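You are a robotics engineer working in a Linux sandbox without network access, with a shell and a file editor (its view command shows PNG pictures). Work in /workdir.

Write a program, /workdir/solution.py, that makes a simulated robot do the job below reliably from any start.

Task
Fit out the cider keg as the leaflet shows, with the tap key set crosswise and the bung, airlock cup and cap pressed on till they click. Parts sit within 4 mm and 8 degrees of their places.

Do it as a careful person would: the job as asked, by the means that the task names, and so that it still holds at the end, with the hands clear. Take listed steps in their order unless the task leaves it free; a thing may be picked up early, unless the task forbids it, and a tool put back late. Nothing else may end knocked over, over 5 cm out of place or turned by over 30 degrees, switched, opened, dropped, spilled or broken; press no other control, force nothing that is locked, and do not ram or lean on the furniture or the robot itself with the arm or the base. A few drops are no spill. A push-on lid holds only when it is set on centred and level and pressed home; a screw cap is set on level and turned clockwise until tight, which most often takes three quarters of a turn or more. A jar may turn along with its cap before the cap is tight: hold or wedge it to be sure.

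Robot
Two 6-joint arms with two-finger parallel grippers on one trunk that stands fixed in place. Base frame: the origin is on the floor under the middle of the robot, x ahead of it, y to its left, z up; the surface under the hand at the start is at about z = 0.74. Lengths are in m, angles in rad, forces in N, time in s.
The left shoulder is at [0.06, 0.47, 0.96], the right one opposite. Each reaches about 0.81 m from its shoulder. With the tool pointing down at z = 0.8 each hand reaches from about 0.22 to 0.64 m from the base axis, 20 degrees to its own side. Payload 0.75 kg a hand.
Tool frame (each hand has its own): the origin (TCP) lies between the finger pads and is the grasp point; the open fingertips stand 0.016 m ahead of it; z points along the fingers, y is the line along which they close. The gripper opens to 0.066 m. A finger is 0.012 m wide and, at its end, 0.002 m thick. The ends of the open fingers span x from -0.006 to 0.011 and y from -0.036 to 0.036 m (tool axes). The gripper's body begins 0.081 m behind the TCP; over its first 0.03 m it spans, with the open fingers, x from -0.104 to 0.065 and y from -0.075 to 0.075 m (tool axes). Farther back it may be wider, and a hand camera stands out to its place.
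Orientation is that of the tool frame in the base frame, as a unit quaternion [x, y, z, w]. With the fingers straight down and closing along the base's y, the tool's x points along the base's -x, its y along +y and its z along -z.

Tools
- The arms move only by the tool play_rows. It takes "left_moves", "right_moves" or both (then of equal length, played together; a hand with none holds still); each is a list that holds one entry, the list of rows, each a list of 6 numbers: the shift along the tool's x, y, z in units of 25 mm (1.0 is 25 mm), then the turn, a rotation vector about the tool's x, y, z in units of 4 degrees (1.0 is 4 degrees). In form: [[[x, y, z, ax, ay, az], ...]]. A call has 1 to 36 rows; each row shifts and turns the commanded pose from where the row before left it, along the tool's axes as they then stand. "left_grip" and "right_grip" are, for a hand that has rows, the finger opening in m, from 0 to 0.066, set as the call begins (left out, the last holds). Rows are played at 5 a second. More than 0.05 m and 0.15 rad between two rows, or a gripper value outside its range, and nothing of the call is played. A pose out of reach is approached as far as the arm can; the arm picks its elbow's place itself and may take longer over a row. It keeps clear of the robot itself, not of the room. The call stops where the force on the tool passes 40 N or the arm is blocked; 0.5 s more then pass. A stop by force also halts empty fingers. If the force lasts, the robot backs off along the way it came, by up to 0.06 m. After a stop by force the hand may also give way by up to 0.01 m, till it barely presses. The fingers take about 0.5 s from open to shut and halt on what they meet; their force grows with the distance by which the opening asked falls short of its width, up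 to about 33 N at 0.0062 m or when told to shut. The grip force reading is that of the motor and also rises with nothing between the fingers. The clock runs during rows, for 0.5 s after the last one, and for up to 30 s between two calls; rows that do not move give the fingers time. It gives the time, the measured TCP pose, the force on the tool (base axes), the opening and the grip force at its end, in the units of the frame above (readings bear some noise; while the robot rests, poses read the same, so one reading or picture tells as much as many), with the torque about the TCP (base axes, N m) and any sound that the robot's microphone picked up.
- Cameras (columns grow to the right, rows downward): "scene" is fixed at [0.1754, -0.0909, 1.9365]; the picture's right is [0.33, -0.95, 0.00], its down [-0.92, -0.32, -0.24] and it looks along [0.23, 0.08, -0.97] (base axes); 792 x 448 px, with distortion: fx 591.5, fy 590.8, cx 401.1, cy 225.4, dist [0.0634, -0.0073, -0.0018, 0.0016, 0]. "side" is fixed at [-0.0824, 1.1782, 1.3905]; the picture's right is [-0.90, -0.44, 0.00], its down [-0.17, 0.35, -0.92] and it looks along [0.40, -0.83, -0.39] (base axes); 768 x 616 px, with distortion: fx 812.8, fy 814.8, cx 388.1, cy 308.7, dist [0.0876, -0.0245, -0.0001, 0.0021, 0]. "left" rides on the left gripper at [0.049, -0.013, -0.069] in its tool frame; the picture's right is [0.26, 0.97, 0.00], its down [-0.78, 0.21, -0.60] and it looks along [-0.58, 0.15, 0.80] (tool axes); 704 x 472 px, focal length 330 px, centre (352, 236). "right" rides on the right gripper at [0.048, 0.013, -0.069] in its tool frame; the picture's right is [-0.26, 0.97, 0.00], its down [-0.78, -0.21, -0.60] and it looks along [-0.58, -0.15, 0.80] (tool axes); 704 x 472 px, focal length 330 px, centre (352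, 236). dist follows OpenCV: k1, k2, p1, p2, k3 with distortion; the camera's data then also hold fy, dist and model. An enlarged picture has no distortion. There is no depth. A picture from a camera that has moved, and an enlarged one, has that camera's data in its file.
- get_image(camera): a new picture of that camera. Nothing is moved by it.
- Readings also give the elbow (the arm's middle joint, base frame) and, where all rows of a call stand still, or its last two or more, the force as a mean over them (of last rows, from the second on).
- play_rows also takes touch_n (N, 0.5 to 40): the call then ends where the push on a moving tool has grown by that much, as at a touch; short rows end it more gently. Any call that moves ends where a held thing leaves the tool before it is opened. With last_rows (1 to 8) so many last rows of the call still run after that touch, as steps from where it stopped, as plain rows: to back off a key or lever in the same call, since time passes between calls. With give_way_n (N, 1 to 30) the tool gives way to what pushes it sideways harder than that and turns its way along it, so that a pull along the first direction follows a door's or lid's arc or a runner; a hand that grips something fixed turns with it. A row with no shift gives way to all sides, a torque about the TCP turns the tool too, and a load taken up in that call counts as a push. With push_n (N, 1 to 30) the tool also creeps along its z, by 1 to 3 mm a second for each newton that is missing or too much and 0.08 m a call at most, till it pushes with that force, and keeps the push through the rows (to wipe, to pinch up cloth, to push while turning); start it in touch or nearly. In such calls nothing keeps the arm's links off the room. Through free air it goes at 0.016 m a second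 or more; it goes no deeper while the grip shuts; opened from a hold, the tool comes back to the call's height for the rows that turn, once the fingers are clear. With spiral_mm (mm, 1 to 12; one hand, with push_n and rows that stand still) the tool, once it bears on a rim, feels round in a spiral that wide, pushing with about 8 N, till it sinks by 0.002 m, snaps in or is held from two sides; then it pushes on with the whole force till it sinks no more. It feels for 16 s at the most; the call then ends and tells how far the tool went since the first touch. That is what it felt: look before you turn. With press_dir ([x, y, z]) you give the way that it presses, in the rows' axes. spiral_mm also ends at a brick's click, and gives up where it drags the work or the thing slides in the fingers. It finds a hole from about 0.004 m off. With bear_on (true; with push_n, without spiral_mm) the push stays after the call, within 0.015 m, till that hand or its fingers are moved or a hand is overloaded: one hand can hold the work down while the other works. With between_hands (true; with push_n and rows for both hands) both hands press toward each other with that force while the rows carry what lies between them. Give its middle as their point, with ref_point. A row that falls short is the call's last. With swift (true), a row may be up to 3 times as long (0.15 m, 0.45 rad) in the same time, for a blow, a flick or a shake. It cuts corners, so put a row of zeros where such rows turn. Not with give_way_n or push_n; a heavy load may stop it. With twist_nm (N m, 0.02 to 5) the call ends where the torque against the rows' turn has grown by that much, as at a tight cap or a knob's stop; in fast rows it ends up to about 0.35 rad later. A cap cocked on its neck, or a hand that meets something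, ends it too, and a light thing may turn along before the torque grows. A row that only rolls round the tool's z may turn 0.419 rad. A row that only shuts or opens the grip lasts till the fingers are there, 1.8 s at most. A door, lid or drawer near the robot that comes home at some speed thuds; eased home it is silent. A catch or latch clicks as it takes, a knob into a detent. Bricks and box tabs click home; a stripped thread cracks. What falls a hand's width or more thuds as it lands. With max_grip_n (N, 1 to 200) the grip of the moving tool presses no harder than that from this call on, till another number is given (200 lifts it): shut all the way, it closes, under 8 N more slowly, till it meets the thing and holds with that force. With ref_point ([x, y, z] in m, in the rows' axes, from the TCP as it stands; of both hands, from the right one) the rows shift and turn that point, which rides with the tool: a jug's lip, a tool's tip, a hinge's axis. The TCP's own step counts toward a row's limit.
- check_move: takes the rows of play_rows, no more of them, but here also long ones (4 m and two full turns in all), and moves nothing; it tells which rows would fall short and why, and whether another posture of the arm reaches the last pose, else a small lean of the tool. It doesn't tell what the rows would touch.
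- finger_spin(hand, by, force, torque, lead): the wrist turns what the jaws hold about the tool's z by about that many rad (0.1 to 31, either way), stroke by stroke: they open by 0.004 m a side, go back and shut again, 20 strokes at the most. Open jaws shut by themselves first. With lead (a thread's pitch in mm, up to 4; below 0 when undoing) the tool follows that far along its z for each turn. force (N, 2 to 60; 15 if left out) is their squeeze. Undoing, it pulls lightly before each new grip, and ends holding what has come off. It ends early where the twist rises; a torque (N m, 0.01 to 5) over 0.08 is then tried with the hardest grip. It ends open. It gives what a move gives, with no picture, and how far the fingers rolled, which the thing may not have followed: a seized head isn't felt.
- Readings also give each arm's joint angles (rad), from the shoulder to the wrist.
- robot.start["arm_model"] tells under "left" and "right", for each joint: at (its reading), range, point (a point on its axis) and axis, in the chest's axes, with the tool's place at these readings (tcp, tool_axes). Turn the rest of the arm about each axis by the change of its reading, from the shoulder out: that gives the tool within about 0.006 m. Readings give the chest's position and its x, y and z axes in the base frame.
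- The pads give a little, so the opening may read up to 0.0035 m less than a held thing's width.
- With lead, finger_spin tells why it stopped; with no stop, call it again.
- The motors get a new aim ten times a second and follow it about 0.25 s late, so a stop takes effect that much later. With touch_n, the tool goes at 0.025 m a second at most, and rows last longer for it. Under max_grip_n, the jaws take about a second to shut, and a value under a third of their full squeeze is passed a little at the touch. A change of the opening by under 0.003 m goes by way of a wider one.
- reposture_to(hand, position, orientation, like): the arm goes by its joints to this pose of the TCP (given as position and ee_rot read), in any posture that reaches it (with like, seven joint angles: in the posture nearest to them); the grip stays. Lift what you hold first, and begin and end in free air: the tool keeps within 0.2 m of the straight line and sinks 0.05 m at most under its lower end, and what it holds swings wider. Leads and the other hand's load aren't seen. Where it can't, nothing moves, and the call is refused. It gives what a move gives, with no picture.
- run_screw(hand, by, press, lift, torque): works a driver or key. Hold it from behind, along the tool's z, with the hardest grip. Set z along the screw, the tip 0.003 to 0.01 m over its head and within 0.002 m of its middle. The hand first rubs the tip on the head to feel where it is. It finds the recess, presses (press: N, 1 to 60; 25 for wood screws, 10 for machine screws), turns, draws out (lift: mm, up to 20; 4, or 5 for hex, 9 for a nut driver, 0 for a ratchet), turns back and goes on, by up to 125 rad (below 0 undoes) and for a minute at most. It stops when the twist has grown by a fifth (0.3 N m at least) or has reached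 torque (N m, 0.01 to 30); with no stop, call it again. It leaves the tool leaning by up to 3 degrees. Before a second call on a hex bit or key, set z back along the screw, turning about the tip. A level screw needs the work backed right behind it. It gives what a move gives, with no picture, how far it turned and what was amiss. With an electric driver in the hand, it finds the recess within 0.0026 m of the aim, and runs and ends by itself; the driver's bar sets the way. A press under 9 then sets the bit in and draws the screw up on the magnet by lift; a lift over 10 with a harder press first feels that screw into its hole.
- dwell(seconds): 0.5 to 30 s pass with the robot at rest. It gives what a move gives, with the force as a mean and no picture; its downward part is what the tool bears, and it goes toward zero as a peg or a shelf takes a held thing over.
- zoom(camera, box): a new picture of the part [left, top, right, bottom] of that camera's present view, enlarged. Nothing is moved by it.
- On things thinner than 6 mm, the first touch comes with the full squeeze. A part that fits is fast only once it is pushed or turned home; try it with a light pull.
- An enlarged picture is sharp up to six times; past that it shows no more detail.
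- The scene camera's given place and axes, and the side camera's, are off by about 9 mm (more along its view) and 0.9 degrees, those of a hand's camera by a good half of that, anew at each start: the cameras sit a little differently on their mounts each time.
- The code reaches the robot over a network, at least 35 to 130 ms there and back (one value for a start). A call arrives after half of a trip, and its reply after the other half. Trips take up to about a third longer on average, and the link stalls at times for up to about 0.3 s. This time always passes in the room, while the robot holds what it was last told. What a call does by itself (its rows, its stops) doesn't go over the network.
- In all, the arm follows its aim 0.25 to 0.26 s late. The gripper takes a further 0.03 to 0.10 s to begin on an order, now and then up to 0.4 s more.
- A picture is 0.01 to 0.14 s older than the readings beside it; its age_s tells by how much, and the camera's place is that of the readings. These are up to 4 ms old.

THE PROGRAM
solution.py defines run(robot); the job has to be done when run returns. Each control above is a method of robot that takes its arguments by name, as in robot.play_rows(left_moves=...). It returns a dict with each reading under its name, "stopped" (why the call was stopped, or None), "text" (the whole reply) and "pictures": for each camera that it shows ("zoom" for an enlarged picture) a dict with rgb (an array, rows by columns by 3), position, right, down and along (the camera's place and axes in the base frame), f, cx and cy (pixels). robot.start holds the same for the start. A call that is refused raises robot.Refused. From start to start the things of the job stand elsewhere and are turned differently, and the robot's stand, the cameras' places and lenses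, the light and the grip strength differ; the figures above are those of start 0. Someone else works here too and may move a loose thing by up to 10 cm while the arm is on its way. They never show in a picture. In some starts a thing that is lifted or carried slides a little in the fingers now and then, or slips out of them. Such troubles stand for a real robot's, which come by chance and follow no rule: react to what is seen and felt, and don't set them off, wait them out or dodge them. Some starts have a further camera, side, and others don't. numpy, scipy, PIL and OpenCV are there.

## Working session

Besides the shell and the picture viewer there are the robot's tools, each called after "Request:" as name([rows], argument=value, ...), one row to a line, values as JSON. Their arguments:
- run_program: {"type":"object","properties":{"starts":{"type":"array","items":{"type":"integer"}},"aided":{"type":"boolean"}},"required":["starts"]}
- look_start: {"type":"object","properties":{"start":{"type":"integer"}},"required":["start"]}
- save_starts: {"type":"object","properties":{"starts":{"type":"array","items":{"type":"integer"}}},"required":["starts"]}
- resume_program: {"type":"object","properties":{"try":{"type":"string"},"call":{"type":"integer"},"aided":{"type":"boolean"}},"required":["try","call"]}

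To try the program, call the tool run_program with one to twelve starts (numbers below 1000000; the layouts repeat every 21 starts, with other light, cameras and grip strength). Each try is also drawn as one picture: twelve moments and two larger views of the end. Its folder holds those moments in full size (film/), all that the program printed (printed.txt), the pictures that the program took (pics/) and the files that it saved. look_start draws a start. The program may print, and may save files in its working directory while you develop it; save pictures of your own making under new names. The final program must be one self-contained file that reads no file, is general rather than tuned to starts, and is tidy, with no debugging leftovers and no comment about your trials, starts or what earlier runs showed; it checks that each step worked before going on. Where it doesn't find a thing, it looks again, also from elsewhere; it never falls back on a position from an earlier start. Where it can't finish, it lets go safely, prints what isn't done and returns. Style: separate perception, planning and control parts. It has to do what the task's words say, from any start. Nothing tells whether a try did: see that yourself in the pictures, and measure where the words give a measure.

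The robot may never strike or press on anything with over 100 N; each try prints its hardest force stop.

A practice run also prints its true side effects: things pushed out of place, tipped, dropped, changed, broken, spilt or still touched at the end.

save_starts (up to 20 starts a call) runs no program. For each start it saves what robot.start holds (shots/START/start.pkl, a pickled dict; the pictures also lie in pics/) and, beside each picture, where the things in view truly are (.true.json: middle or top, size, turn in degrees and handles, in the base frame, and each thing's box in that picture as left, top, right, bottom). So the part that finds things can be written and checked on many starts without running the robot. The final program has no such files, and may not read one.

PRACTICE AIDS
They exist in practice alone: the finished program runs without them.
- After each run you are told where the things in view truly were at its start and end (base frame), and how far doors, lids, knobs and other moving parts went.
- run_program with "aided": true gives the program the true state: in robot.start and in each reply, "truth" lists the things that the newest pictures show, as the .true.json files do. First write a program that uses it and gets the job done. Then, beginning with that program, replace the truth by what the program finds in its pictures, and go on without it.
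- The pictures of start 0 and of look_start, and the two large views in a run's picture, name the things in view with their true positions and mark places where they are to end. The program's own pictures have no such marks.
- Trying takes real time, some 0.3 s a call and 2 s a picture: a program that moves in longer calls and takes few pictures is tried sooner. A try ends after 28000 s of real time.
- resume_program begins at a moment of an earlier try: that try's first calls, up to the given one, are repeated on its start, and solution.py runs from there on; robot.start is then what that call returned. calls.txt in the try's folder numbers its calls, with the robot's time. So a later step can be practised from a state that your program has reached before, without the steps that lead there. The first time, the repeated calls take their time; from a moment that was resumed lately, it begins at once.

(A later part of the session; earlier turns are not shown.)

```bash
cd /workdir; cat src/h_job.py
```

```text
# ======================================================================================
# The job
# ======================================================================================

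SURVEY = ["keg", "leaflet", "tall block", "low block", "key", "bung", "cap", "bell", "thermometer", "cup"]
ATTEMPTS, ENTRY = 8, 8 * MM
PRESSES, TAPS = (6, 10, 14, 18, 22, 26), (4, 8, 12, 16, 20)

# How far a thing may be from where it is believed: after the fingers shut on it, after it
# was carried or pressed, after it was let go in its seat, and after it stood unwatched.
GRASPED = spread((1.0 * MM, 0.3 * MM, 1.0 * MM), (1.5 * DEG, 2.5 * DEG, 1.5 * DEG))
CARRIED = spread((2.0 * MM, 0.2 * MM, 2.0 * MM), (0.7 * DEG, 3 * DEG, 0.7 * DEG))
SEATED = spread((0.4 * MM, 0.4 * MM, 3 * MM), (1 * DEG, 1 * DEG, 3 * DEG))
LATCHED = spread((0.3 * MM, 0.3 * MM, 0.7 * MM), (0.5 * DEG, 0.5 * DEG, 3 * DEG))
TURNED = spread((1 * MM, 1 * MM, 0), (0, 0, 4 * DEG))
UNWATCHED = spread((0.5 * MM, 0.5 * MM, 0), (0, 0, 0.1 * DEG))


class Job:
    def __init__(self, robot):
        self.belief = Belief({side: Kinematics(side, robot.start) for side in SIDES})
        self.control = Control(robot, self.belief)
        self.sight = Sight(robot, self.belief)
        self.planner = Planner(self.belief)
        self.refusal = robot.Refused
        self.held, self.shoved, self.taken, self.clicked, self.doubted = None, np.eye(4), set(), set(), set()

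    # ----- getting about -----

    def travel(self, side, goal, wanted=35 * MM):
        path = None if goal is None else self.planner.path(side, goal, self.belief.opening[side], wanted)
        if path is None:
            raise Setback(f"there is no free way for the {side} arm")
        self.control.follow(side, path, FAST)

    def park(self, side):
        tool = pose((0.25, 0.62 * SIDES[side], 1.08), leaning(0.6 * SIDES[side], 0))
        if np.linalg.norm(self.belief[side][:3, 3] - tool[:3, 3]) > 0.05:
            self.travel(side, self.belief.arms[side].joints(tool))

    def park_both(self):
        for side in SIDES:
            self.park(side)

    def set_fingers(self, side, opening):
        """Opens or shuts an empty hand, elsewhere if there is no room for that here."""
        if self.planner.elbow_room(side, opening) < 8 * MM:
            self.park(side)
        self.control.grip(side, opening)

    def approach(self, side, tool_at, look, last):
        """Brings the tool in along tool_at(distance), looking again at each stage."""
        distances = np.array([15, 35, 55, 80, 110]) * MM
        self.travel(side, self.planner.farthest_clear(side, [tool_at(distance) for distance in distances]))
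        for distance in (55 * MM, 20 * MM):
            if np.linalg.norm(self.belief[side][:3, 3] - tool_at(0)[:3, 3]) > distance + 10 * MM:
                look()
                self.control.line(side, tool_at(distance))
        look()
        self.control.settle(side, tool_at(last), 1.0 * MM)

    # ----- finding things -----

    def watch(self, side, name, later=()):
        """Brings an empty hand to where its camera sees a part well. False if there is no such place."""
        for posture in self.planner.watching(side, name, later):
            path = self.planner.path(side, posture, self.belief.opening[side], 50 * MM)
            if path is not None:
                self.control.follow(side, path, FAST)
                return True
        return False

    def inspect(self, name):
        """Looks for a part in its seat, with a hand's camera if one gets there. False if it isn't there."""
        seat = SEATS[name]
        if seat.base not in self.belief:
            return False
        frames = [shifted(seat.frame, share * seat.depth * UP) @ turn
                  for share in (0, 0.4) for turn in (KEY_TURNS if name == "key" else KEY_TURNS[:1])]
        frames += [self.belief.value[name]] if self.on_seat(name) else []
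        self.belief.put(name, seat.frame, ASKEW, seat.base)
        camera = next((side for side in SIDES if self.planner.load(side) is None and self.watch(side, name)), "scene")
        self.sight.measure(self.sight.view(camera), "keg")
        found = self.sight.search_on(camera, name, seat.base, frames, ASKEW + TURNED)
        self.park_both()
        return found

    def search(self, view, name):
        """Looks for a thing on the table, and for the key also in and on its block. False if it isn't there."""
        self.belief.drop(name)
        if name != "key":
            return self.sight.search(view, name)
        return (self.sight.search_on(view.camera, name, "tall block", KEY_HOLES, IN_HOLE)
                or self.sight.search(view, name)
                or self.sight.search_on(view.camera, name, "tall block", lying_on_block(name), ON_TOP))

    def find(self, view, name):
        """Looks for a thing anew; for a part that has been handled, also in its seat."""
        if self.on_seat(name):
            return self.inspect(name) or self.search(view, name)
        return self.search(view, name) or name in self.taken and self.inspect(name)

    def accounted_for(self, name):
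        """Whether a thing is known to be in a hand, latched, or shut in under the cap."""
        return (name in self.clicked or name == "bell" and "cap" in self.clicked
                or name in self.belief and self.belief.parent[name] in SIDES)

    def missing(self):
        return [name for name in SURVEY if name not in self.belief.value]

    def survey(self):
        """Parks the arms and makes sure of everything with the scene camera."""
        self.park_both()
        view = self.sight.view("scene")
        for name in SURVEY:
            if name in self.doubted or name in self.missing():
                self.find(view, name)
            elif name in self.belief and not self.accounted_for(name) and self.sight.check("scene", name) is False:
                self.find(view, name)
        self.doubted.clear()

    def search_by_hand(self):
        """Looks for what is missing with the hands' cameras, first where the scene camera can't see."""
        points = np.mgrid[0.22:0.84:0.03, -0.6:0.61:0.03, 0:1].reshape(3, -1).T + (TABLE_Z + 20 * MM) * UP
        doubts = np.where(self.sight.in_view("scene", points, self.belief), 1.0, 10.0)
        for side in 3 * [side for side in SIDES if self.planner.load(side) is None]:
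            if not self.missing():
                return
            odds = doubts * (points[:, 1] * SIDES[side] > -0.15)
            targets = self.planner.random.choice(points, 8, p=odds / odds.sum())
            postures = np.vstack([self.planner.viewpoints(side, point, (0.25, 0.4))[:60:10] for point in targets])
            if len(postures):
                seen = np.array([self.sight.in_view(side, points, self.belief.posed(side, joints)) for joints in postures])
                best = np.argmax(seen @ doubts)
                doubts[seen[best]] *= 0.1
                self.travel(side, postures[best], 50 * MM)
                view = self.sight.view(side)
                for name in self.missing():
                    self.search(view, name)
                self.park(side)

    def need(self, *names):
        for name in names:
            if name not in self.belief:
                raise Setback(f"the {name} is not to be seen")

    def lose(self, name, complaint="is not where it was"):
        if not self.accounted_for(name):
            self.doubted.add(name)
            self.sight.refuted[name].append(apply(self.belief[name], SHAPES[name].middle))
        raise Setback(f"the {name} {complaint}")

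    def glance(self, side, name):
        if self.sight.check(side, name) is False:
            self.belief.loosen(side, 0.04 * JOINT_ERRORS)
            if self.sight.check(side, name) is False:
                self.lose(name)

    def calibrate(self, side):
        """Learns the arm's errors from views of its own fingers and of the keg."""
        self.need("keg")
        mounted = self.sight.measure_fingers(self.sight.view(side))
        postures = self.planner.viewpoints(side, apply(self.belief["keg"], (0, 0, 0.12)), (0.24, 0.4))
        if not len(postures):
            raise Setback(f"the {side} hand can't look at the keg")
        for count in range(5):
            self.travel(side, self.planner.least_known(side, postures, "keg") if count else postures[0], 50 * MM)
            view = self.sight.view(side)
            mounted = mounted or self.sight.measure_fingers(view)
            if not self.sight.measure(view, "keg"):
                raise Setback("the keg is not where it was")
        self.park(side)
        if not mounted:
            raise Setback(f"the {side} camera doesn't show its fingers")

    # ----- bringing things within reach -----

    def shove_keg(self, trouble):
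        """Pushes the keg with the fingertips if that lessens trouble(planner, straying). False if it doesn't."""
        belief, home = self.belief, self.belief["keg"] @ inverse(self.shoved)
        choice = self.planner.shoving(lambda planner: trouble(planner, straying(inverse(home) @ planner.belief["keg"])))
        side = choice.side
        if side is None:
            return False
        self.park(other(side))
        self.set_fingers(side, 0)
        self.approach(side, lambda back: backed(belief["keg"] @ choice.frame, back), lambda: self.glance(side, "keg"), 0)
        belief.value["keg"] = belief["keg"] @ choice.move
        self.shoved = self.shoved @ choice.move
        self.doubted.add("keg")
        self.control.drag(side, belief["keg"] @ choice.frame)
        self.control.relax(side)
        self.control.line(side, backed(belief[side], STAND_OFF))
        self.survey()
        self.need("keg")
        self.shoved = inverse(home) @ belief["keg"]
        return True

    def turn_key(self):
        """Turns the key in its block if it can then be taken with a better grip."""
        choice, belief = self.planner.key_turning(), self.belief
        side = choice.side
        if side is None:
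            return
        self.park(other(side))
        self.close_on("key", choice, lambda: self.glance(side, "key"))
        held = inverse(belief["key"]) @ belief[side]
        belief.loosen("key", TURNED)
        self.control.line(side, belief["key"] @ choice.move @ held, GENTLE, free=False)
        self.control.relax(side)
        turn = heading_of(inverse(belief["key"]) @ belief[side] @ inverse(held))
        belief.value["key"] = belief.value["key"] @ pose(rotation=rot_about(2, turn))
        self.control.grip(side, choice.opening)
        self.control.line(side, backed(belief[side], STAND_OFF))
        self.glance(side, "key")

    def bring_in_reach(self, name):
        if self.planner.propped("thermometer"):
            self.pick("thermometer")
            self.set_down()
        for _ in range(3):
            self.need(name)
            if self.planner.in_reach(name):
                break
            if not self.shove_keg(lambda planner, stray: planner.picking(name).cost + stray + 5 * (stray > 1)):
                break
        self.need(name)
        if self.belief.parent[name] == "tall block" and self.belief[name][2, 2] > 0.9:
            self.turn_key()

    def put_keg_back(self):
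        for _ in range(3):
            if straying(self.shoved) <= 1 or not self.shove_keg(lambda planner, stray: 10 * stray):
                break

    # ----- taking a part -----

    def close_on(self, name, choice, look):
        side = choice.side
        self.set_fingers(side, choice.opening)
        self.approach(side, lambda back: backed(self.belief[name] @ choice.frame, back), look, 0)
        if abs(self.control.grip(side, 0) - choice.grip.width + 1.5 * MM) > 4.5 * MM:
            raise Setback(f"the fingers missed the {name}")

    def grasp(self, name, choice):
        side, belief = choice.side, self.belief
        self.close_on(name, choice, lambda: self.glance(side, name))
        held = inverse(belief[side]) @ belief[name]
        belief.put(name, shifted(held, [0, -(held @ choice.frame)[1, 3], 0]), np.zeros((6, 6)), side)
        belief.loosen(name, GRASPED, PAD)
        self.held = choice
        self.taken.add(name)

    def pick(self, name):
        choice = self.planner.picking(name)
        if choice.grip is None:
            self.lose(name, "can't be taken")
        side = choice.side
        self.park(other(side))
        rise = LIFT + (SEATS[name].depth if self.belief.parent[name] else 0)
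        self.grasp(name, choice)
        self.control.line(side, shifted(self.belief[side], rise * UP))
        self.sight.track(side, name)

    def pass_over(self, name):
        giver, width = self.held.side, self.held.grip.width
        offer, choice = self.planner.meeting(name, giver, width)
        if choice is None:
            raise Setback(f"the {name} can't be handed over")
        self.travel(giver, self.belief.arms[giver].joints(offer))
        self.control.relax(giver)
        self.belief.loosen(name, CARRIED, PAD)
        self.grasp(name, choice)
        self.control.grip(giver, min(width + 2 * ROOMS[1], WIDEST))
        self.control.line(giver, backed(self.belief[giver], STAND_OFF))
        self.sight.track(choice.side, name)

    def set_down(self):
        """Puts the part in the hand on a free spot of the table."""
        side, name = self.held.side, self.planner.load(self.held.side)
        choice = self.planner.setting_down(side, name, self.held.grip.width)
        if choice.side is None:
            raise Setback(f"there is no room to put the {name} down")
        self.park(other(side))
        self.approach(side, lambda above: shifted(choice.frame, above * UP), lambda: self.sight.track(side, name), 0)
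        self.held = None
        self.belief.put(name, self.belief[name], ASKEW)
        self.doubted.add(name)
        self.control.grip(side, choice.opening)
        self.control.line(side, backed(self.belief[side], STAND_OFF))
        self.survey()

    # ----- fitting a part -----

    def look(self, side, name):
        """Measures the keg, the part's seat and the part."""
        if self.planner.load(side) == name:
            self.belief.loosen(name, CARRIED, PAD)
        unseen = self.sight.confirm(side, list(dict.fromkeys(("keg", SEATS[name].base, name))))
        if "keg" in unseen:
            self.lose("keg")
        if name in unseen and name not in self.clicked and not self.sight.track(side, name):
            self.lose(name)

    def offset(self, name):
        """A part's pose in the frame of its seat."""
        return inverse(self.belief[SEATS[name].base] @ SEATS[name].frame) @ self.belief[name]

    def on_seat(self, name):
        return name in SEATS and name in self.belief and self.belief.parent[name] == SEATS[name].base

    def seated(self, name):
        """Whether a part is in its seat, with at most the pressing left to do."""
        if not self.on_seat(name):
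            return False
        offset = self.offset(name)
        highest = SEATS[name].depth + 2 * MM if SEATS[name].clicks else 3 * MM
        turned = name == "key" and abs(np.sin(heading_of(offset))) > np.sin(5.5 * DEG)
        return (np.hypot(*offset[:2, 3]) < 3 * MM and offset[2, 3] < highest and not turned
                and angle_between(offset[:3, 2], UP) < 6 * DEG)

    def done(self, name):
        return name in self.clicked if SEATS[name].clicks else self.seated(name)

    def line_up(self, side, name, tool_at):
        """Brings a part just over its seat, with the other hand's camera watching."""
        last = tool_at(SEATS[name].fall - SEATS[name].depth)
        self.park(other(side))
        self.belief.loosen("keg", UNWATCHED)
        self.approach(side, tool_at, lambda: self.look(side, name), 15 * MM)
        for again in (False, True):
            if not again or self.sight.unsure(name, "keg"):
                if self.watch(other(side), name, (last, backed(last, STAND_OFF))):
                    self.look(side, name)

    def sunk(self, side, name, depth):
        """Whether the part in a hand is seen to be so far into its seat."""
        self.look(side, name)
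        return self.offset(name)[2, 3] < SEATS[name].depth - depth

    def enter(self, side, name, tool_at):
        """Lowers a part's end into the mouth of its seat, and tries again if it stops on the rim."""
        way = SEATS[name].depth - SEATS[name].fall
        for _ in range(3):
            self.control.settle(side, tool_at(4 * MM), 1 * MM)
            self.control.line(side, tool_at(-min(ENTRY, way)), GENTLE, free=False)
            if way < ENTRY or self.sunk(side, name, 2 * MM):
                return
            self.control.line(side, tool_at(14 * MM), free=False)
            self.look(side, name)
        raise Setback(f"the {name} doesn't go in")

    def insert(self, name, choice):
        side, seat, belief, control = choice.side, SEATS[name], self.belief, self.control
        spin, way = choice.frame @ belief.value[name], seat.depth - seat.fall

        def tool_at(above):
            return shifted(belief[seat.base] @ seat.frame @ spin @ inverse(belief.value[name]),
                           (seat.depth + above) * UP)

        self.line_up(side, name, tool_at)
        snaps, thuds = control.snaps, control.thuds
        self.enter(side, name, tool_at)
        with contextlib.suppress(Setback):
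            if way > ENTRY and control.snaps == snaps:
                control.line(side, tool_at(-way), GENTLE, free=False)
            if not seat.fall and control.snaps == snaps:
                control.push(side, belief[name][:3, 3], PRESSES if seat.clicks else PRESSES[:1])
        if not seat.fall:
            control.relax(side)
        if way > ENTRY and control.snaps == snaps and not self.sunk(side, name, 0.3 * seat.depth):
            raise Setback(f"the {name} is stuck")
        self.held, opening = None, self.planner.parting(side, name, self.held.grip)
        self.take_as_seated(name, SEATED)
        self.let_go(side, name, opening, snaps)
        if control.thuds > thuds:
            belief.drop(name)
            raise Setback(f"the {name} has fallen")
        self.look(side, name)

    def let_go(self, side, name, opening, snaps):
        self.control.grip(side, opening)
        self.note_click(name, snaps)
        self.control.line(side, backed(self.belief[side], STAND_OFF))

    def take_as_seated(self, name, doubt):
        turn = pose(rotation=rot_about(2, heading_of(self.offset(name))))
        self.belief.put(name, SEATS[name].frame @ turn, doubt, SEATS[name].base)

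    def note_click(self, name, snaps):
        """Credits the part with a catch that was heard since the count of snaps stood so."""
        heard = self.control.snaps > snaps or self.control.snaps - self.control.pops > len(self.clicked)
        if heard and SEATS[name].clicks and name not in self.clicked:
            self.clicked.add(name)
            self.take_as_seated(name, LATCHED)

    def tap(self, name):
        """Presses a part home with the fingertips."""
        choice, belief = self.planner.tapping(name), self.belief
        side, snaps = choice.side, self.control.snaps
        if side is None:
            raise Setback(f"no hand can press the {name}")
        self.park(other(side))
        self.set_fingers(side, 0)
        self.approach(side, lambda above: shifted(belief[name] @ choice.frame, above * UP),
                      lambda: self.look(side, name), 0)
        for force in TAPS:
            if self.control.snaps == snaps:
                self.control.settle(side, belief[name] @ choice.frame, 2 * MM)
                self.control.tap(side, belief[name][2, 3] + SHAPES[name].high[2] + 0.8 * MM, force)
        self.note_click(name, snaps)
        self.control.line(side, shifted(belief[side], 25 * MM * UP))

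    def press(self, name):
        """Grips a part that is in its seat and presses it home."""
        choice = self.planner.holding(name)
        side, snaps = choice.side, self.control.snaps
        if side is None:
            raise Setback(f"no hand can press the {name}")
        self.park(other(side))
        self.close_on(name, choice, lambda: self.look(side, name))
        with contextlib.suppress(Setback):
            if self.control.snaps == snaps:
                self.control.push(side, self.belief[name][:3, 3], PRESSES[:3] if name in self.clicked else PRESSES)
        self.control.relax(side)
        self.let_go(side, name, choice.opening, snaps)

    def any_loose(self):
        return self.control.snaps - self.control.pops < len(self.clicked)

    def secure(self):
        """Presses home again what was heard to come loose; it is most often the lowest catch."""
        for name in ("bung", "cup", "bung", "cap", "bung"):
            if name in self.clicked and self.any_loose():
                (self.press if SEATS[name].hold else self.tap)(name)
        if self.any_loose():
            raise Setback("a part has come loose")

    def fit(self, name):
        seat = SEATS[name]
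        if self.held and self.planner.load(self.held.side) != name:
            self.set_down()
        self.need("keg", seat.base)
        if self.on_seat(name) and not self.seated(name):
            self.inspect(name)
        if not self.seated(name):
            if self.held is None:
                self.secure()
                self.bring_in_reach(name)
                self.pick(name)
            self.insert(name, self.ready_grip(name))
            if not self.seated(name):
                raise Setback(f"the {name} doesn't sit right")
        if not self.done(name):
            self.secure()
            (self.tap if seat.fall else self.press)(name)
            if not self.done(name):
                self.lose(name, "doesn't click")

    def ready_grip(self, name):
        """Passes the part between the hands till one of them can fit it."""
        for _ in range(4):
            side, grip = self.held.side, self.held.grip
            choice = self.planner.fitting(side, name, inverse(self.belief.value[name]), grip.width)
            if grip.fits and np.isfinite(choice.cost):
                return choice
            self.pass_over(name)
        raise Setback(f"no hand can fit the {name}")

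    # ----- the whole job -----

    def fit_all(self, names):
        """Fits those of the parts that aren't in place, and makes sure that all of them then are."""
        for name in names:
            if not self.done(name):
                self.fit(name)
        self.need("keg")
        self.put_keg_back()
        self.secure()
        self.survey()
        if self.any_loose() or not all(map(self.done, names)):
            raise Setback("a part is no longer in its place")

    def get_clear(self):
        """Draws both hands back from whatever they touch."""
        belief, control = self.belief, self.control
        if self.held and belief.opening[self.held.side] < self.held.grip.width - 4.5 * MM:
            belief.drop(self.planner.load(self.held.side))
            self.held = None
        for side in sorted(SIDES, key=lambda side: self.planner.load(side) is not None):
            if self.planner.load(side) is None:
                control.grip(side, min(belief.opening[side] + 2 * ROOMS[1], WIDEST))
            for _ in range(3):
                if self.planner.elbow_room(side, belief.opening[side]) < 25 * MM:
                    with contextlib.suppress(Setback):
                        control.line(side, shifted(belief[side], 30 * MM * UP) if self.planner.load(side)
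                                     else backed(belief[side], 30 * MM), free=False)

    def attempt(self, step, *arguments):
        """Does a step. After a setback it looks afresh; after every third, it also takes the part anew."""
        for setbacks in range(ATTEMPTS):
            try:
                if setbacks:
                    self.get_clear()
                    self.survey()
                    if self.held and setbacks % 3 == 0:
                        self.set_down()
                    self.search_by_hand()
                return step(*arguments)
            except (Setback, self.refusal) as setback:
                print("Setback:", setback)
        raise Setback("too many setbacks")

    def work(self):
        self.attempt(self.survey)
        for side in SIDES:
            self.attempt(self.calibrate, side)
        self.attempt(self.search_by_hand)
        for count in range(1, len(PARTS) + 1):
            self.attempt(self.fit_all, PARTS[:count])

    def give_up(self, reason):
        """Sets down what is held, gets the hands clear and tells what isn't done."""
        for _ in range(3):
            with contextlib.suppress(Setback, self.refusal):
                self.get_clear()
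                if self.held:
                    self.set_down()
                self.park_both()
                break
        undone = [f"the {name} is not fitted" for name in PARTS if not self.done(name)]
        print(f"Not finished ({reason}):", "; ".join(undone + ["a catch is loose"] * self.any_loose()))


def run(robot):
    job = Job(robot)
    try:
        job.work()
    except Exception as reason:
        job.give_up(reason)
```

```bash
cd /workdir; cat src/e_sight.py
```

```text
# ======================================================================================
# Perception: finding things and keeping track of them
# ======================================================================================

TABLE_LOW, TABLE_HIGH = np.array([0.17, -0.68]), np.array([0.92, 0.68])
CELL = 2.5 * MM

# Colours as log(red / green) and log(blue / green), less those of the table, and how many
# times as strong they can look.
TINTS = {"keg": (0.42, -0.39, 1.2), "tall block": (0.26, -0.26, 1.2), "low block": (0.23, -0.23, 1.2),
         "key": (0.39, -0.36, 1.2), "thermometer": (0.13, -0.08, 2.2), "bung": (0.67, -0.36, 1.3),
         "cup": (0.08, -0.06, 3.2), "bell": (0.28, -0.72, 1.5), "cap": (0.84, -0.11, 1.4),
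         "leaflet": (0.13, -0.1, 2.0)}

# The ways a thing can rest: its tilt, and the angles (degrees) that it may be turned to.
ANY_WAY, HALF_WAY = range(0, 360, 15), range(0, 180, 15)
RESTS = {"keg": [(0, range(0, 360, 10))], "tall block": [(0, range(0, 180, 8))],
         "low block": [(0, range(0, 90, 10))], "leaflet": [(0, range(-126, -50, 4))],
         "key": [(0, HALF_WAY), (80, ANY_WAY), (180, HALF_WAY)],
         "thermometer": [(0, [0]), (180, [0]), (74, ANY_WAY)],
         "bung": [(0, [0]), (180, [0]), (66, ANY_WAY), (90, ANY_WAY)],
         "cup": [(0, [0]), (180, [0]), (90, ANY_WAY)],
         "bell": [(0, [0]), (180, [0]), (90, ANY_WAY)],
         "cap": [(0, [0]), (180, [0]), (90, ANY_WAY)]}

# The radii of the mouths of the parts that look much the same either way up.
MOUTHS = {"bell": 9 * MM, "cap": 18.3 * MM}

KEY_TURNS = pose(rotation=rot_about(2, np.arange(0, 180, 30) * DEG))
KEY_HOLES = (pose(np.array([[33, 0, 48], [-33, 0, 48]]) * MM)[:, None] @ KEY_TURNS).reshape(-1, 4, 4)
IN_HOLE = spread(0.7 * MM, (1 * DEG, 1 * DEG, 10 * DEG))
ON_TOP = spread((25 * MM, 15 * MM, 1.5 * MM), (4 * DEG, 4 * DEG, 10 * DEG))

ENOUGH_EDGES, SURE = 25, 0.7 * MM
FIT_NOISE = spread(0.2 * MM, 0.15 * DEG)
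SLID = spread((3 * MM, 0.2 * MM, 3 * MM), (1 * DEG, 5 * DEG, 1 * DEG))
ASKEW = spread((1.5 * MM, 1.5 * MM, 4 * MM), 4 * DEG)
READING_NOISE = spread(0.35 * MM, 0.1 * DEG)


@functools.lru_cache(None)
def filling(name):
    """Points all through a thing, in its own frame."""
    shape = SHAPES[name]
    points = np.random.default_rng(0).uniform(shape.low, shape.high, (6000, 3))
    return points[shape.distance(points) < 0][:500]


def resting(name, turn, spot):
    """The pose of a thing that rests on the table, turned so, with its middle over the spot."""
    shape = SHAPES[name]
    lowest = shape.low[2] if turn[2, 2] > 0.999 else (shape.edges(np.ones(3), 2 * MM)[0] @ turn[2]).min()
    return pose(np.r_[spot[:2] - (turn @ shape.middle)[:2], TABLE_Z - lowest], turn)


def lying_on_block(name):
    """The ways a part can lie in the middle of the tall block's top, in the block's frame."""
    turns = [rot_about(2, heading * DEG) @ rot_about(0, tilt * DEG)
             for tilt, headings in RESTS[name] if tilt % 180 for heading in headings]
    return [shifted(resting(name, turn, np.zeros(2)), (SHAPES["tall block"].high[2] - TABLE_Z) * UP) for turn in turns]


def within_reach(points):
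    """Whether points are on that part of the table where the loose things can be."""
    x, y = points[..., 0], np.abs(points[..., 1])
    return (x < 0.8) & (y < 0.62) & (x + y < 1.25)


def colour_logs(rgb):
    """Red and blue against green, the brightness, and whether the colour is washed out."""
    red, green, blue = np.moveaxis(np.log(rgb + 10), -1, 0)
    return np.stack([red - green, blue - green, (red + green + blue) / 3, rgb[..., 0] > BURNT], -1)


def likeness(name, colours):
    """How well colours, less that of the table round them, go with a thing (0 to 1)."""
    tint, most = np.array(TINTS[name][:2]), TINTS[name][2]
    strength = np.linalg.norm(tint)
    nearest = np.clip(colours[..., :2] @ tint / (tint @ tint), 0.8 - 0.13 / strength * colours[..., 3], most)[..., None] * tint
    alike = np.exp(-0.5 * np.sum((colours[..., :2] - nearest) ** 2, -1) / (0.028 + 0.11 * strength) ** 2)
    return alike * np.clip(colours[..., 2] / 0.16, 0, 1) if SHAPES[name].clear else alike


def rings(view, centre, radii):
    """The brightness round level circles, one row for each radius."""
    ways = rot_about(2, np.arange(0, 360, 3) * DEG)[:, :, 0]
    return view.sample(view.project(centre + np.array(radii)[:, None, None] * ways)).mean(-1)


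def belied(view, name, frame):
    """Whether the upper end of a standing part shows that it is the other way up.

    A mouth is darker than its rim, and the thermometer's face bears marks.
    """
    shape, upright = SHAPES[name], frame[2, 2] > 0
    if name in MOUTHS:
        top, mouth = apply(frame, shape.middle) + shape.middle[2] * UP, MOUTHS[name]
        shades = rings(view, top, [0.3 * mouth, 0.7 * mouth, (mouth + shape.high[0]) / 2])
        return (np.median(shades[:2]) < 0.9 * np.median(shades[2])) == upright
    if name == "thermometer":
        shades = rings(view, apply(frame, (76 if upright else 62) * MM * UP), np.arange(9, 17, 0.5) * MM)
        smooth = np.median([np.roll(shades, by, 1) for by in range(-6, 7)], 0)
        return (np.mean(shades < 0.9 * smooth) > 0.075) != upright
    return False


class TableMap:
    """What a view shows of the table, as colours on a level grid."""

    def __init__(self, view, covers):
        self.view = view
        self.grid = np.stack(np.meshgrid(*(np.arange(a, b, CELL) for a, b in zip(TABLE_LOW, TABLE_HIGH)),
                                         TABLE_Z, indexing="ij"), -1)[:, :, 0]
        pixels = view.project(self.grid)
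        coarse = self.grid[::2, ::2]
        behind = hidden(coarse.reshape(-1, 3), view.eye, covers).reshape(coarse.shape[:2])
        behind = behind.repeat(2, 0).repeat(2, 1)[:len(pixels), :pixels.shape[1]]
        self.free = view.contains(pixels) & ~behind
        logs = colour_logs(view.sample(pixels))
        usual = np.median(logs[self.free], 0) if self.free.any() else np.zeros(4)
        bare = (self.free & (np.linalg.norm(logs[..., :2] - usual[:2], axis=-1) < 0.06))[..., None].astype(np.float32)
        sums = cv2.GaussianBlur(np.concatenate([logs * bare, bare], -1), (0, 0), 16)
        self.ground = (sums[..., :4] + 0.01 * usual) / (sums[..., 4:] + 0.01)
        self.colours = logs - self.ground
        plain = cv2.findNonZero(cv2.erode(bare[..., 0].astype(np.uint8), np.ones((9, 9))))
        self.table = np.zeros(self.free.shape, np.uint8)
        if plain is not None:
            cv2.fillConvexPoly(self.table, cv2.convexHull(plain), 1)

    def ground_at(self, point):
        behind = self.view.on_level(self.view.project(point), TABLE_Z)
        i, j = np.clip(((behind[:2] - TABLE_LOW) / CELL).astype(int), 0, np.array(self.free.shape) - 1)
        return self.ground[i, j]

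    def spots(self, name, count):
        """The likeliest places of a thing's middle, by its colour and size."""
        shape = SHAPES[name]
        alike = (likeness(name, self.colours) * self.free * (name == "leaflet" or self.table)).astype(np.float32)
        size = 0.3 * np.prod((shape.high - shape.low)[:2]) ** 0.5 / CELL
        score = cv2.GaussianBlur(alike, (0, 0), size) - cv2.GaussianBlur(alike, (0, 0), 2.5 * size)
        peaks = (score >= cv2.dilate(score, np.ones((4 * int(size) + 1,) * 2))) & (score > 0.04)
        points = self.grid[peaks][np.argsort(-score[peaks])]
        spots = [self.view.on_level(self.view.project(point), TABLE_Z + shape.middle[2]) for point in points]
        return [spot for spot in spots if name == "leaflet" or within_reach(spot)][:count]


class Sight:
    """Takes pictures and enters what they show into the belief.

    refuted: for each thing, the places where it was believed to be and then proved not to be.
    """

    def __init__(self, robot, belief):
        self.robot, self.belief, self.refuted = robot, belief, {name: [] for name in SHAPES}
        self.lenses = {camera: View.of(robot.start["pictures"][camera]) for camera in ("scene", *SIDES)}
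        belief.put("scene camera", self.lenses["scene"].frame, SCENE_CAMERA_ERROR)
        self.mounts = {side: inverse(belief[side]) @ self.lenses[side].frame for side in SIDES}
        self.arms_as_read = copy.deepcopy(belief.arms)
        for side in SIDES:
            belief.put(side + " camera", self.mounts[side], HAND_CAMERA_ERROR, side)
            belief.put(side + " fingers", np.eye(4), spread(1e-5, 1e-5), side)

    def view(self, camera, point=None, half_width=None):
        """A new picture, enlarged round a point if one is given."""
        lens = self.lenses[camera].at(self.belief[camera + " camera"])
        half, middle = lens.size / 2, lens.size / 2
        if point is not None:
            half = half * np.clip(half_width / lens.pixel_size(point) / half.min(), 1 / 6, 1)
            middle = np.clip(lens.project(point), half, lens.size - half)
        if camera in SIDES and half[0] > 0.45 * lens.size[0]:
            picture = self.robot.get_image(camera=camera)["pictures"][camera]
        else:
            box_ = np.clip(np.r_[middle - half, middle + half], 0, np.tile(lens.size, 2)).round(1)
            picture = self.robot.zoom(camera=camera, box=box_.tolist())["pictures"]["zoom"]
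        view = View.of(picture)
        if camera in SIDES:
            joints = self.arms_as_read[camera].joints(view.frame @ inverse(self.mounts[camera]))
            if np.abs(joints - self.belief.joints[camera]).max() < 0.05:
                self.belief.joints[camera] = joints
        view.camera = camera
        return view

    def aligned(self, view):
        return view.at(self.belief[view.camera + " camera"])

    def covers(self, camera, *but):
        """What may stand between a camera and a thing."""
        arms = [(*link, 1.5 * MM if side == camera else 8 * MM) for side in SIDES for link in self.belief.body(side)]
        return arms + [(*thing, 1.2 * MM) for thing in self.belief.things(*but)]

    def match(self, view, name, shape, covers, noise):
        """Fits a thing near where it is expected. Returns the fit and its prior covariance."""
        expected = self.belief[name]
        prior = self.belief.doubt(name, view.camera + " camera") + noise
        view, middle = self.aligned(view), apply(expected, shape.middle)
        to_middle = lever(middle - expected[:3, 3])[:3]
        across = (view.frame[:3, :2].T @ to_middle)
        doubt = np.sqrt(np.linalg.eigvalsh(across @ prior @ across.T)[-1])
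        starts = [expected]
        if doubt > 0.8 * MM:
            cell = max(shape.radius / 70, doubt / 14, view.pixel_size(middle))
            starts += [frame for _, frame in scan(view, shape, [expected], 3.5 * doubt, cell, covers)]
        reach = np.clip(3 * doubt, 1.5 * MM, max(shape.radius / 14, 2.5 * MM))
        fits = [fit_pose([view], shape, start, expected, prior, covers, reach) for start in starts]
        for fit in fits:
            step = step_between(expected, fit.frame)
            fit.score *= np.exp(-max(step @ np.linalg.solve(prior, step) - 9, 0) / 60) * min(fit.count / ENOUGH_EDGES, 1)
        return max(fits, key=lambda fit: fit.score), prior

    def measure(self, view, name):
        """Corrects the belief by a thing's place in the view. False if it isn't there, None if it is hidden."""
        noise = FIT_NOISE if self.belief.parent[name] == view.camera else FIT_NOISE + READING_NOISE
        fit, prior = self.match(view, name, SHAPES[name], self.covers(view.camera, name), noise)
        if fit.score < max(least_score(name), 0.41):
            return None if fit.count < ENOUGH_EDGES else False
        self.belief.learn(name, view.camera + " camera", fit, prior)
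        return True

    def check(self, camera, name):
        """Measures a thing in a new picture that is enlarged round it."""
        shape = SHAPES[name]
        doubt = np.sqrt(np.diag(self.belief.doubt(name, camera + " camera"))[:3].max())
        middle = apply(self.belief[name], shape.middle)
        return self.measure(self.view(camera, middle, 1.1 * shape.radius + 3 * doubt + 5 * MM), name)

    def faces(self, camera, point):
        lens = self.lenses[camera].at(self.belief[camera + " camera"])
        return lens.contains(lens.project(point), 40) and lens.pixel_size(point) < 2.5 * MM

    def unsure(self, name, base):
        return np.linalg.eigvalsh(self.belief.doubt(name, base)[:2, :2])[-1] > SURE ** 2

    def confirm(self, side, names):
        """Measures things with the hands' cameras and returns those that aren't there.

        The scene camera is asked too if one isn't seen, or if the last one's place beside the
        first is unsure.
        """
        view = self.view(side)
        found = {name: [self.measure(view, name)] for name in names}
        middle = np.mean([apply(self.belief[name], SHAPES[name].middle) for name in names], 0)
        for camera in (other(side), "scene"):
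            wanted = camera in SIDES or not all(map(any, found.values())) or self.unsure(names[-1], names[0])
            if wanted and self.faces(camera, middle):
                view = self.view(camera, middle, 0.13)
                for name in names:
                    found[name].append(self.measure(view, name))
        return [name for name in names if False in found[name] and True not in found[name]]

    def track(self, side, name):
        """Measures a part in a hand or in its seat, searching wider if it has shifted. False if it isn't seen."""
        view, covariance = self.view(side), self.belief.covariance.copy()
        doubt, pivot = (SLID, PAD) if self.belief.parent[name] in SIDES else (ASKEW, None)
        for share in (0, 1, 4):
            self.belief.loosen(name, share * doubt, pivot)
            if self.measure(view, name):
                return True
        self.belief.covariance = covariance
        return False

    def measure_fingers(self, view):
        """Finds where a hand's camera sits by the fingers in its picture. False if they don't show well."""
        name, camera = view.camera + " fingers", view.camera + " camera"
        shape, expected = finger_ends(round(self.belief.opening[view.camera] / MM, 1)), self.belief[name]
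        prior = self.belief.doubt(name, camera) + spread(0.1 * MM, 0.1 * DEG)
        view = self.aligned(view)
        fit = max((fit_pose([view], shape, start, expected, prior, reach=1.5 * MM)
                   for start in silhouettes(view, shape, expected, 26 * MM)), key=lambda fit: fit.score)
        if fit.score > 0.88:
            self.belief.learn(name, camera, fit, prior)
        return fit.score > 0.88

    def table_map(self, view, *but):
        covers = [(shape, frame, margin + 4 * MM) for shape, frame, margin in self.covers(view.camera, *but)]
        return TableMap(self.aligned(view), [*covers, (STAND, np.eye(4), 15 * MM)])

    def in_view(self, camera, points, belief):
        """Which of the points a camera has a clear view of."""
        lens = self.lenses[camera].at(belief[camera + " camera"])
        covers = [(*thing, 15 * MM) for thing in belief.things("cup") + belief.body("left") + belief.body("right")]
        seen = lens.contains(lens.project(points), 25) & (np.linalg.norm(points - lens.eye, axis=1) < 0.0025 * lens.focal)
        seen[seen] = ~hidden(points[seen], lens.eye, covers)
        return seen

    def search(self, view, name):
        """Looks for a thing all over the table that the view shows. False if it isn't there."""
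        table, best = self.table_map(view, name), None
        for spot in table.spots(name, 7):
            if any(np.linalg.norm(apply(frame, shape.middle) - spot) < 25 * MM for shape, frame in self.belief.things()):
                continue
            close = self.view(view.camera, spot, 1.5 * SHAPES[name].radius + 20 * MM)
            fit, prior = self.recognise(self.aligned(close), view.camera, name, spot, table)
            fit.score *= 0.85 ** sum(np.linalg.norm(place - spot) < 40 * MM for place in self.refuted[name])
            if best is None or fit.score > best[0].score:
                best = fit, prior, close
            if fit.score > least_score(name) + 0.15:
                break
        if best is None or best[0].score < least_score(name):
            return False
        fit, prior, close = best
        turn = fit.frame[:3, :3] if name in PARTS else rot_about(2, heading_of(fit.frame))
        self.belief.put(name, resting(name, turn, apply(fit.frame, SHAPES[name].middle)), prior)
        prior = self.belief.doubt(name, view.camera + " camera") + FIT_NOISE
        fit = fit_pose([self.aligned(close)], SHAPES[name], fit.frame, self.belief[name], prior,
                       self.covers(view.camera, name), 2 * MM)
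        self.belief.learn(name, view.camera + " camera", fit, prior)
        return True

    def search_on(self, camera, name, base, frames, doubt):
        """Looks for a part near some poses on another thing. False if it isn't there."""
        if base not in self.belief:
            return False
        middle = np.mean([apply(self.belief[base] @ frame, SHAPES[name].middle) for frame in frames], 0)
        view, scores = self.view(camera, middle, 70 * MM + 2 * np.sqrt(doubt[0, 0])), []
        for frame in frames:
            self.belief.put(name, frame, doubt, base)
            scores.append(self.match(view, name, SHAPES[name], self.covers(camera, name), FIT_NOISE)[0].score)
        self.belief.put(name, frames[np.argmax(scores)], doubt, base)
        if not self.measure(view, name):
            self.belief.drop(name)
        return name in self.belief

    def recognise(self, view, camera, name, spot, table):
        """The best fit of a thing near a spot, over all the ways that it can rest."""
        shape, covers = SHAPES[name], self.covers(camera, name)
        cell = max(shape.radius / 45, 0.7 * MM)
        best = Fit(None, None, 0.0, 0), None
        for tilt, headings in RESTS[name]:
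            turns = [rot_about(2, heading * DEG) @ rot_about(0, tilt * DEG) for heading in headings]
            frames = [resting(name, turn, spot) for turn in turns]
            height, sway = (2.5 * MM, (2 if tilt % 180 == 0 else 7) * DEG) if name in PARTS else (0.3 * MM, 0.1 * DEG)
            height += 5 * MM * (name == "thermometer" and tilt == 0)
            rest = spread((50 * MM, 50 * MM, height), (sway, sway, 10 * DEG))
            slack = rest + self.level_doubt(camera, spot)
            for _, start in scan(view, shape, frames, 0.6 * shape.radius + 10 * MM, cell, covers):
                turn = min(turns, key=lambda turn: -np.sum(turn * start[:3, :3]))
                middle = view.on_level(view.project(apply(start, shape.middle)), apply(frames[0], shape.middle)[2])
                expected = resting(name, turn, middle)
                fit = fit_pose([view], shape, expected, expected, slack, covers, 6 * cell, 4)
                inside = apply(fit.frame, filling(name))
                inside = inside[~hidden(inside, view.eye, covers) & view.contains(view.project(inside))]
                if len(inside) < 60:
                    continue
                colours = colour_logs(view.sample(view.project(inside)[None])) - table.ground_at(spot)
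                fit.score *= min(1, likeness(name, colours).mean() / 0.3) * min(1, fit.count / 40)
                fit.score *= 1 if tilt == 0 or name == "thermometer" else 0.9
                if tilt % 180 == 0 and belied(view, name, fit.frame):
                    fit.score *= 0.7
                if fit.score > best[0].score:
                    best = fit, rest
        return best

    def level_doubt(self, camera, point):
        """The covariance of the table's pose at a point, as a camera sees it."""
        frame, slope = self.belief.locate(camera + " camera")
        slope = lever(point - frame[:3, 3]) @ slope
        return slope @ self.belief.covariance @ slope.T


PARTS = ["key", "thermometer", "bung", "cup", "bell", "cap"]


def least_score(name):
    return 0.36 if SHAPES[name].clear else 0.5


def heading_of(frame):
    return np.arctan2(frame[1, 0], frame[0, 0])
```

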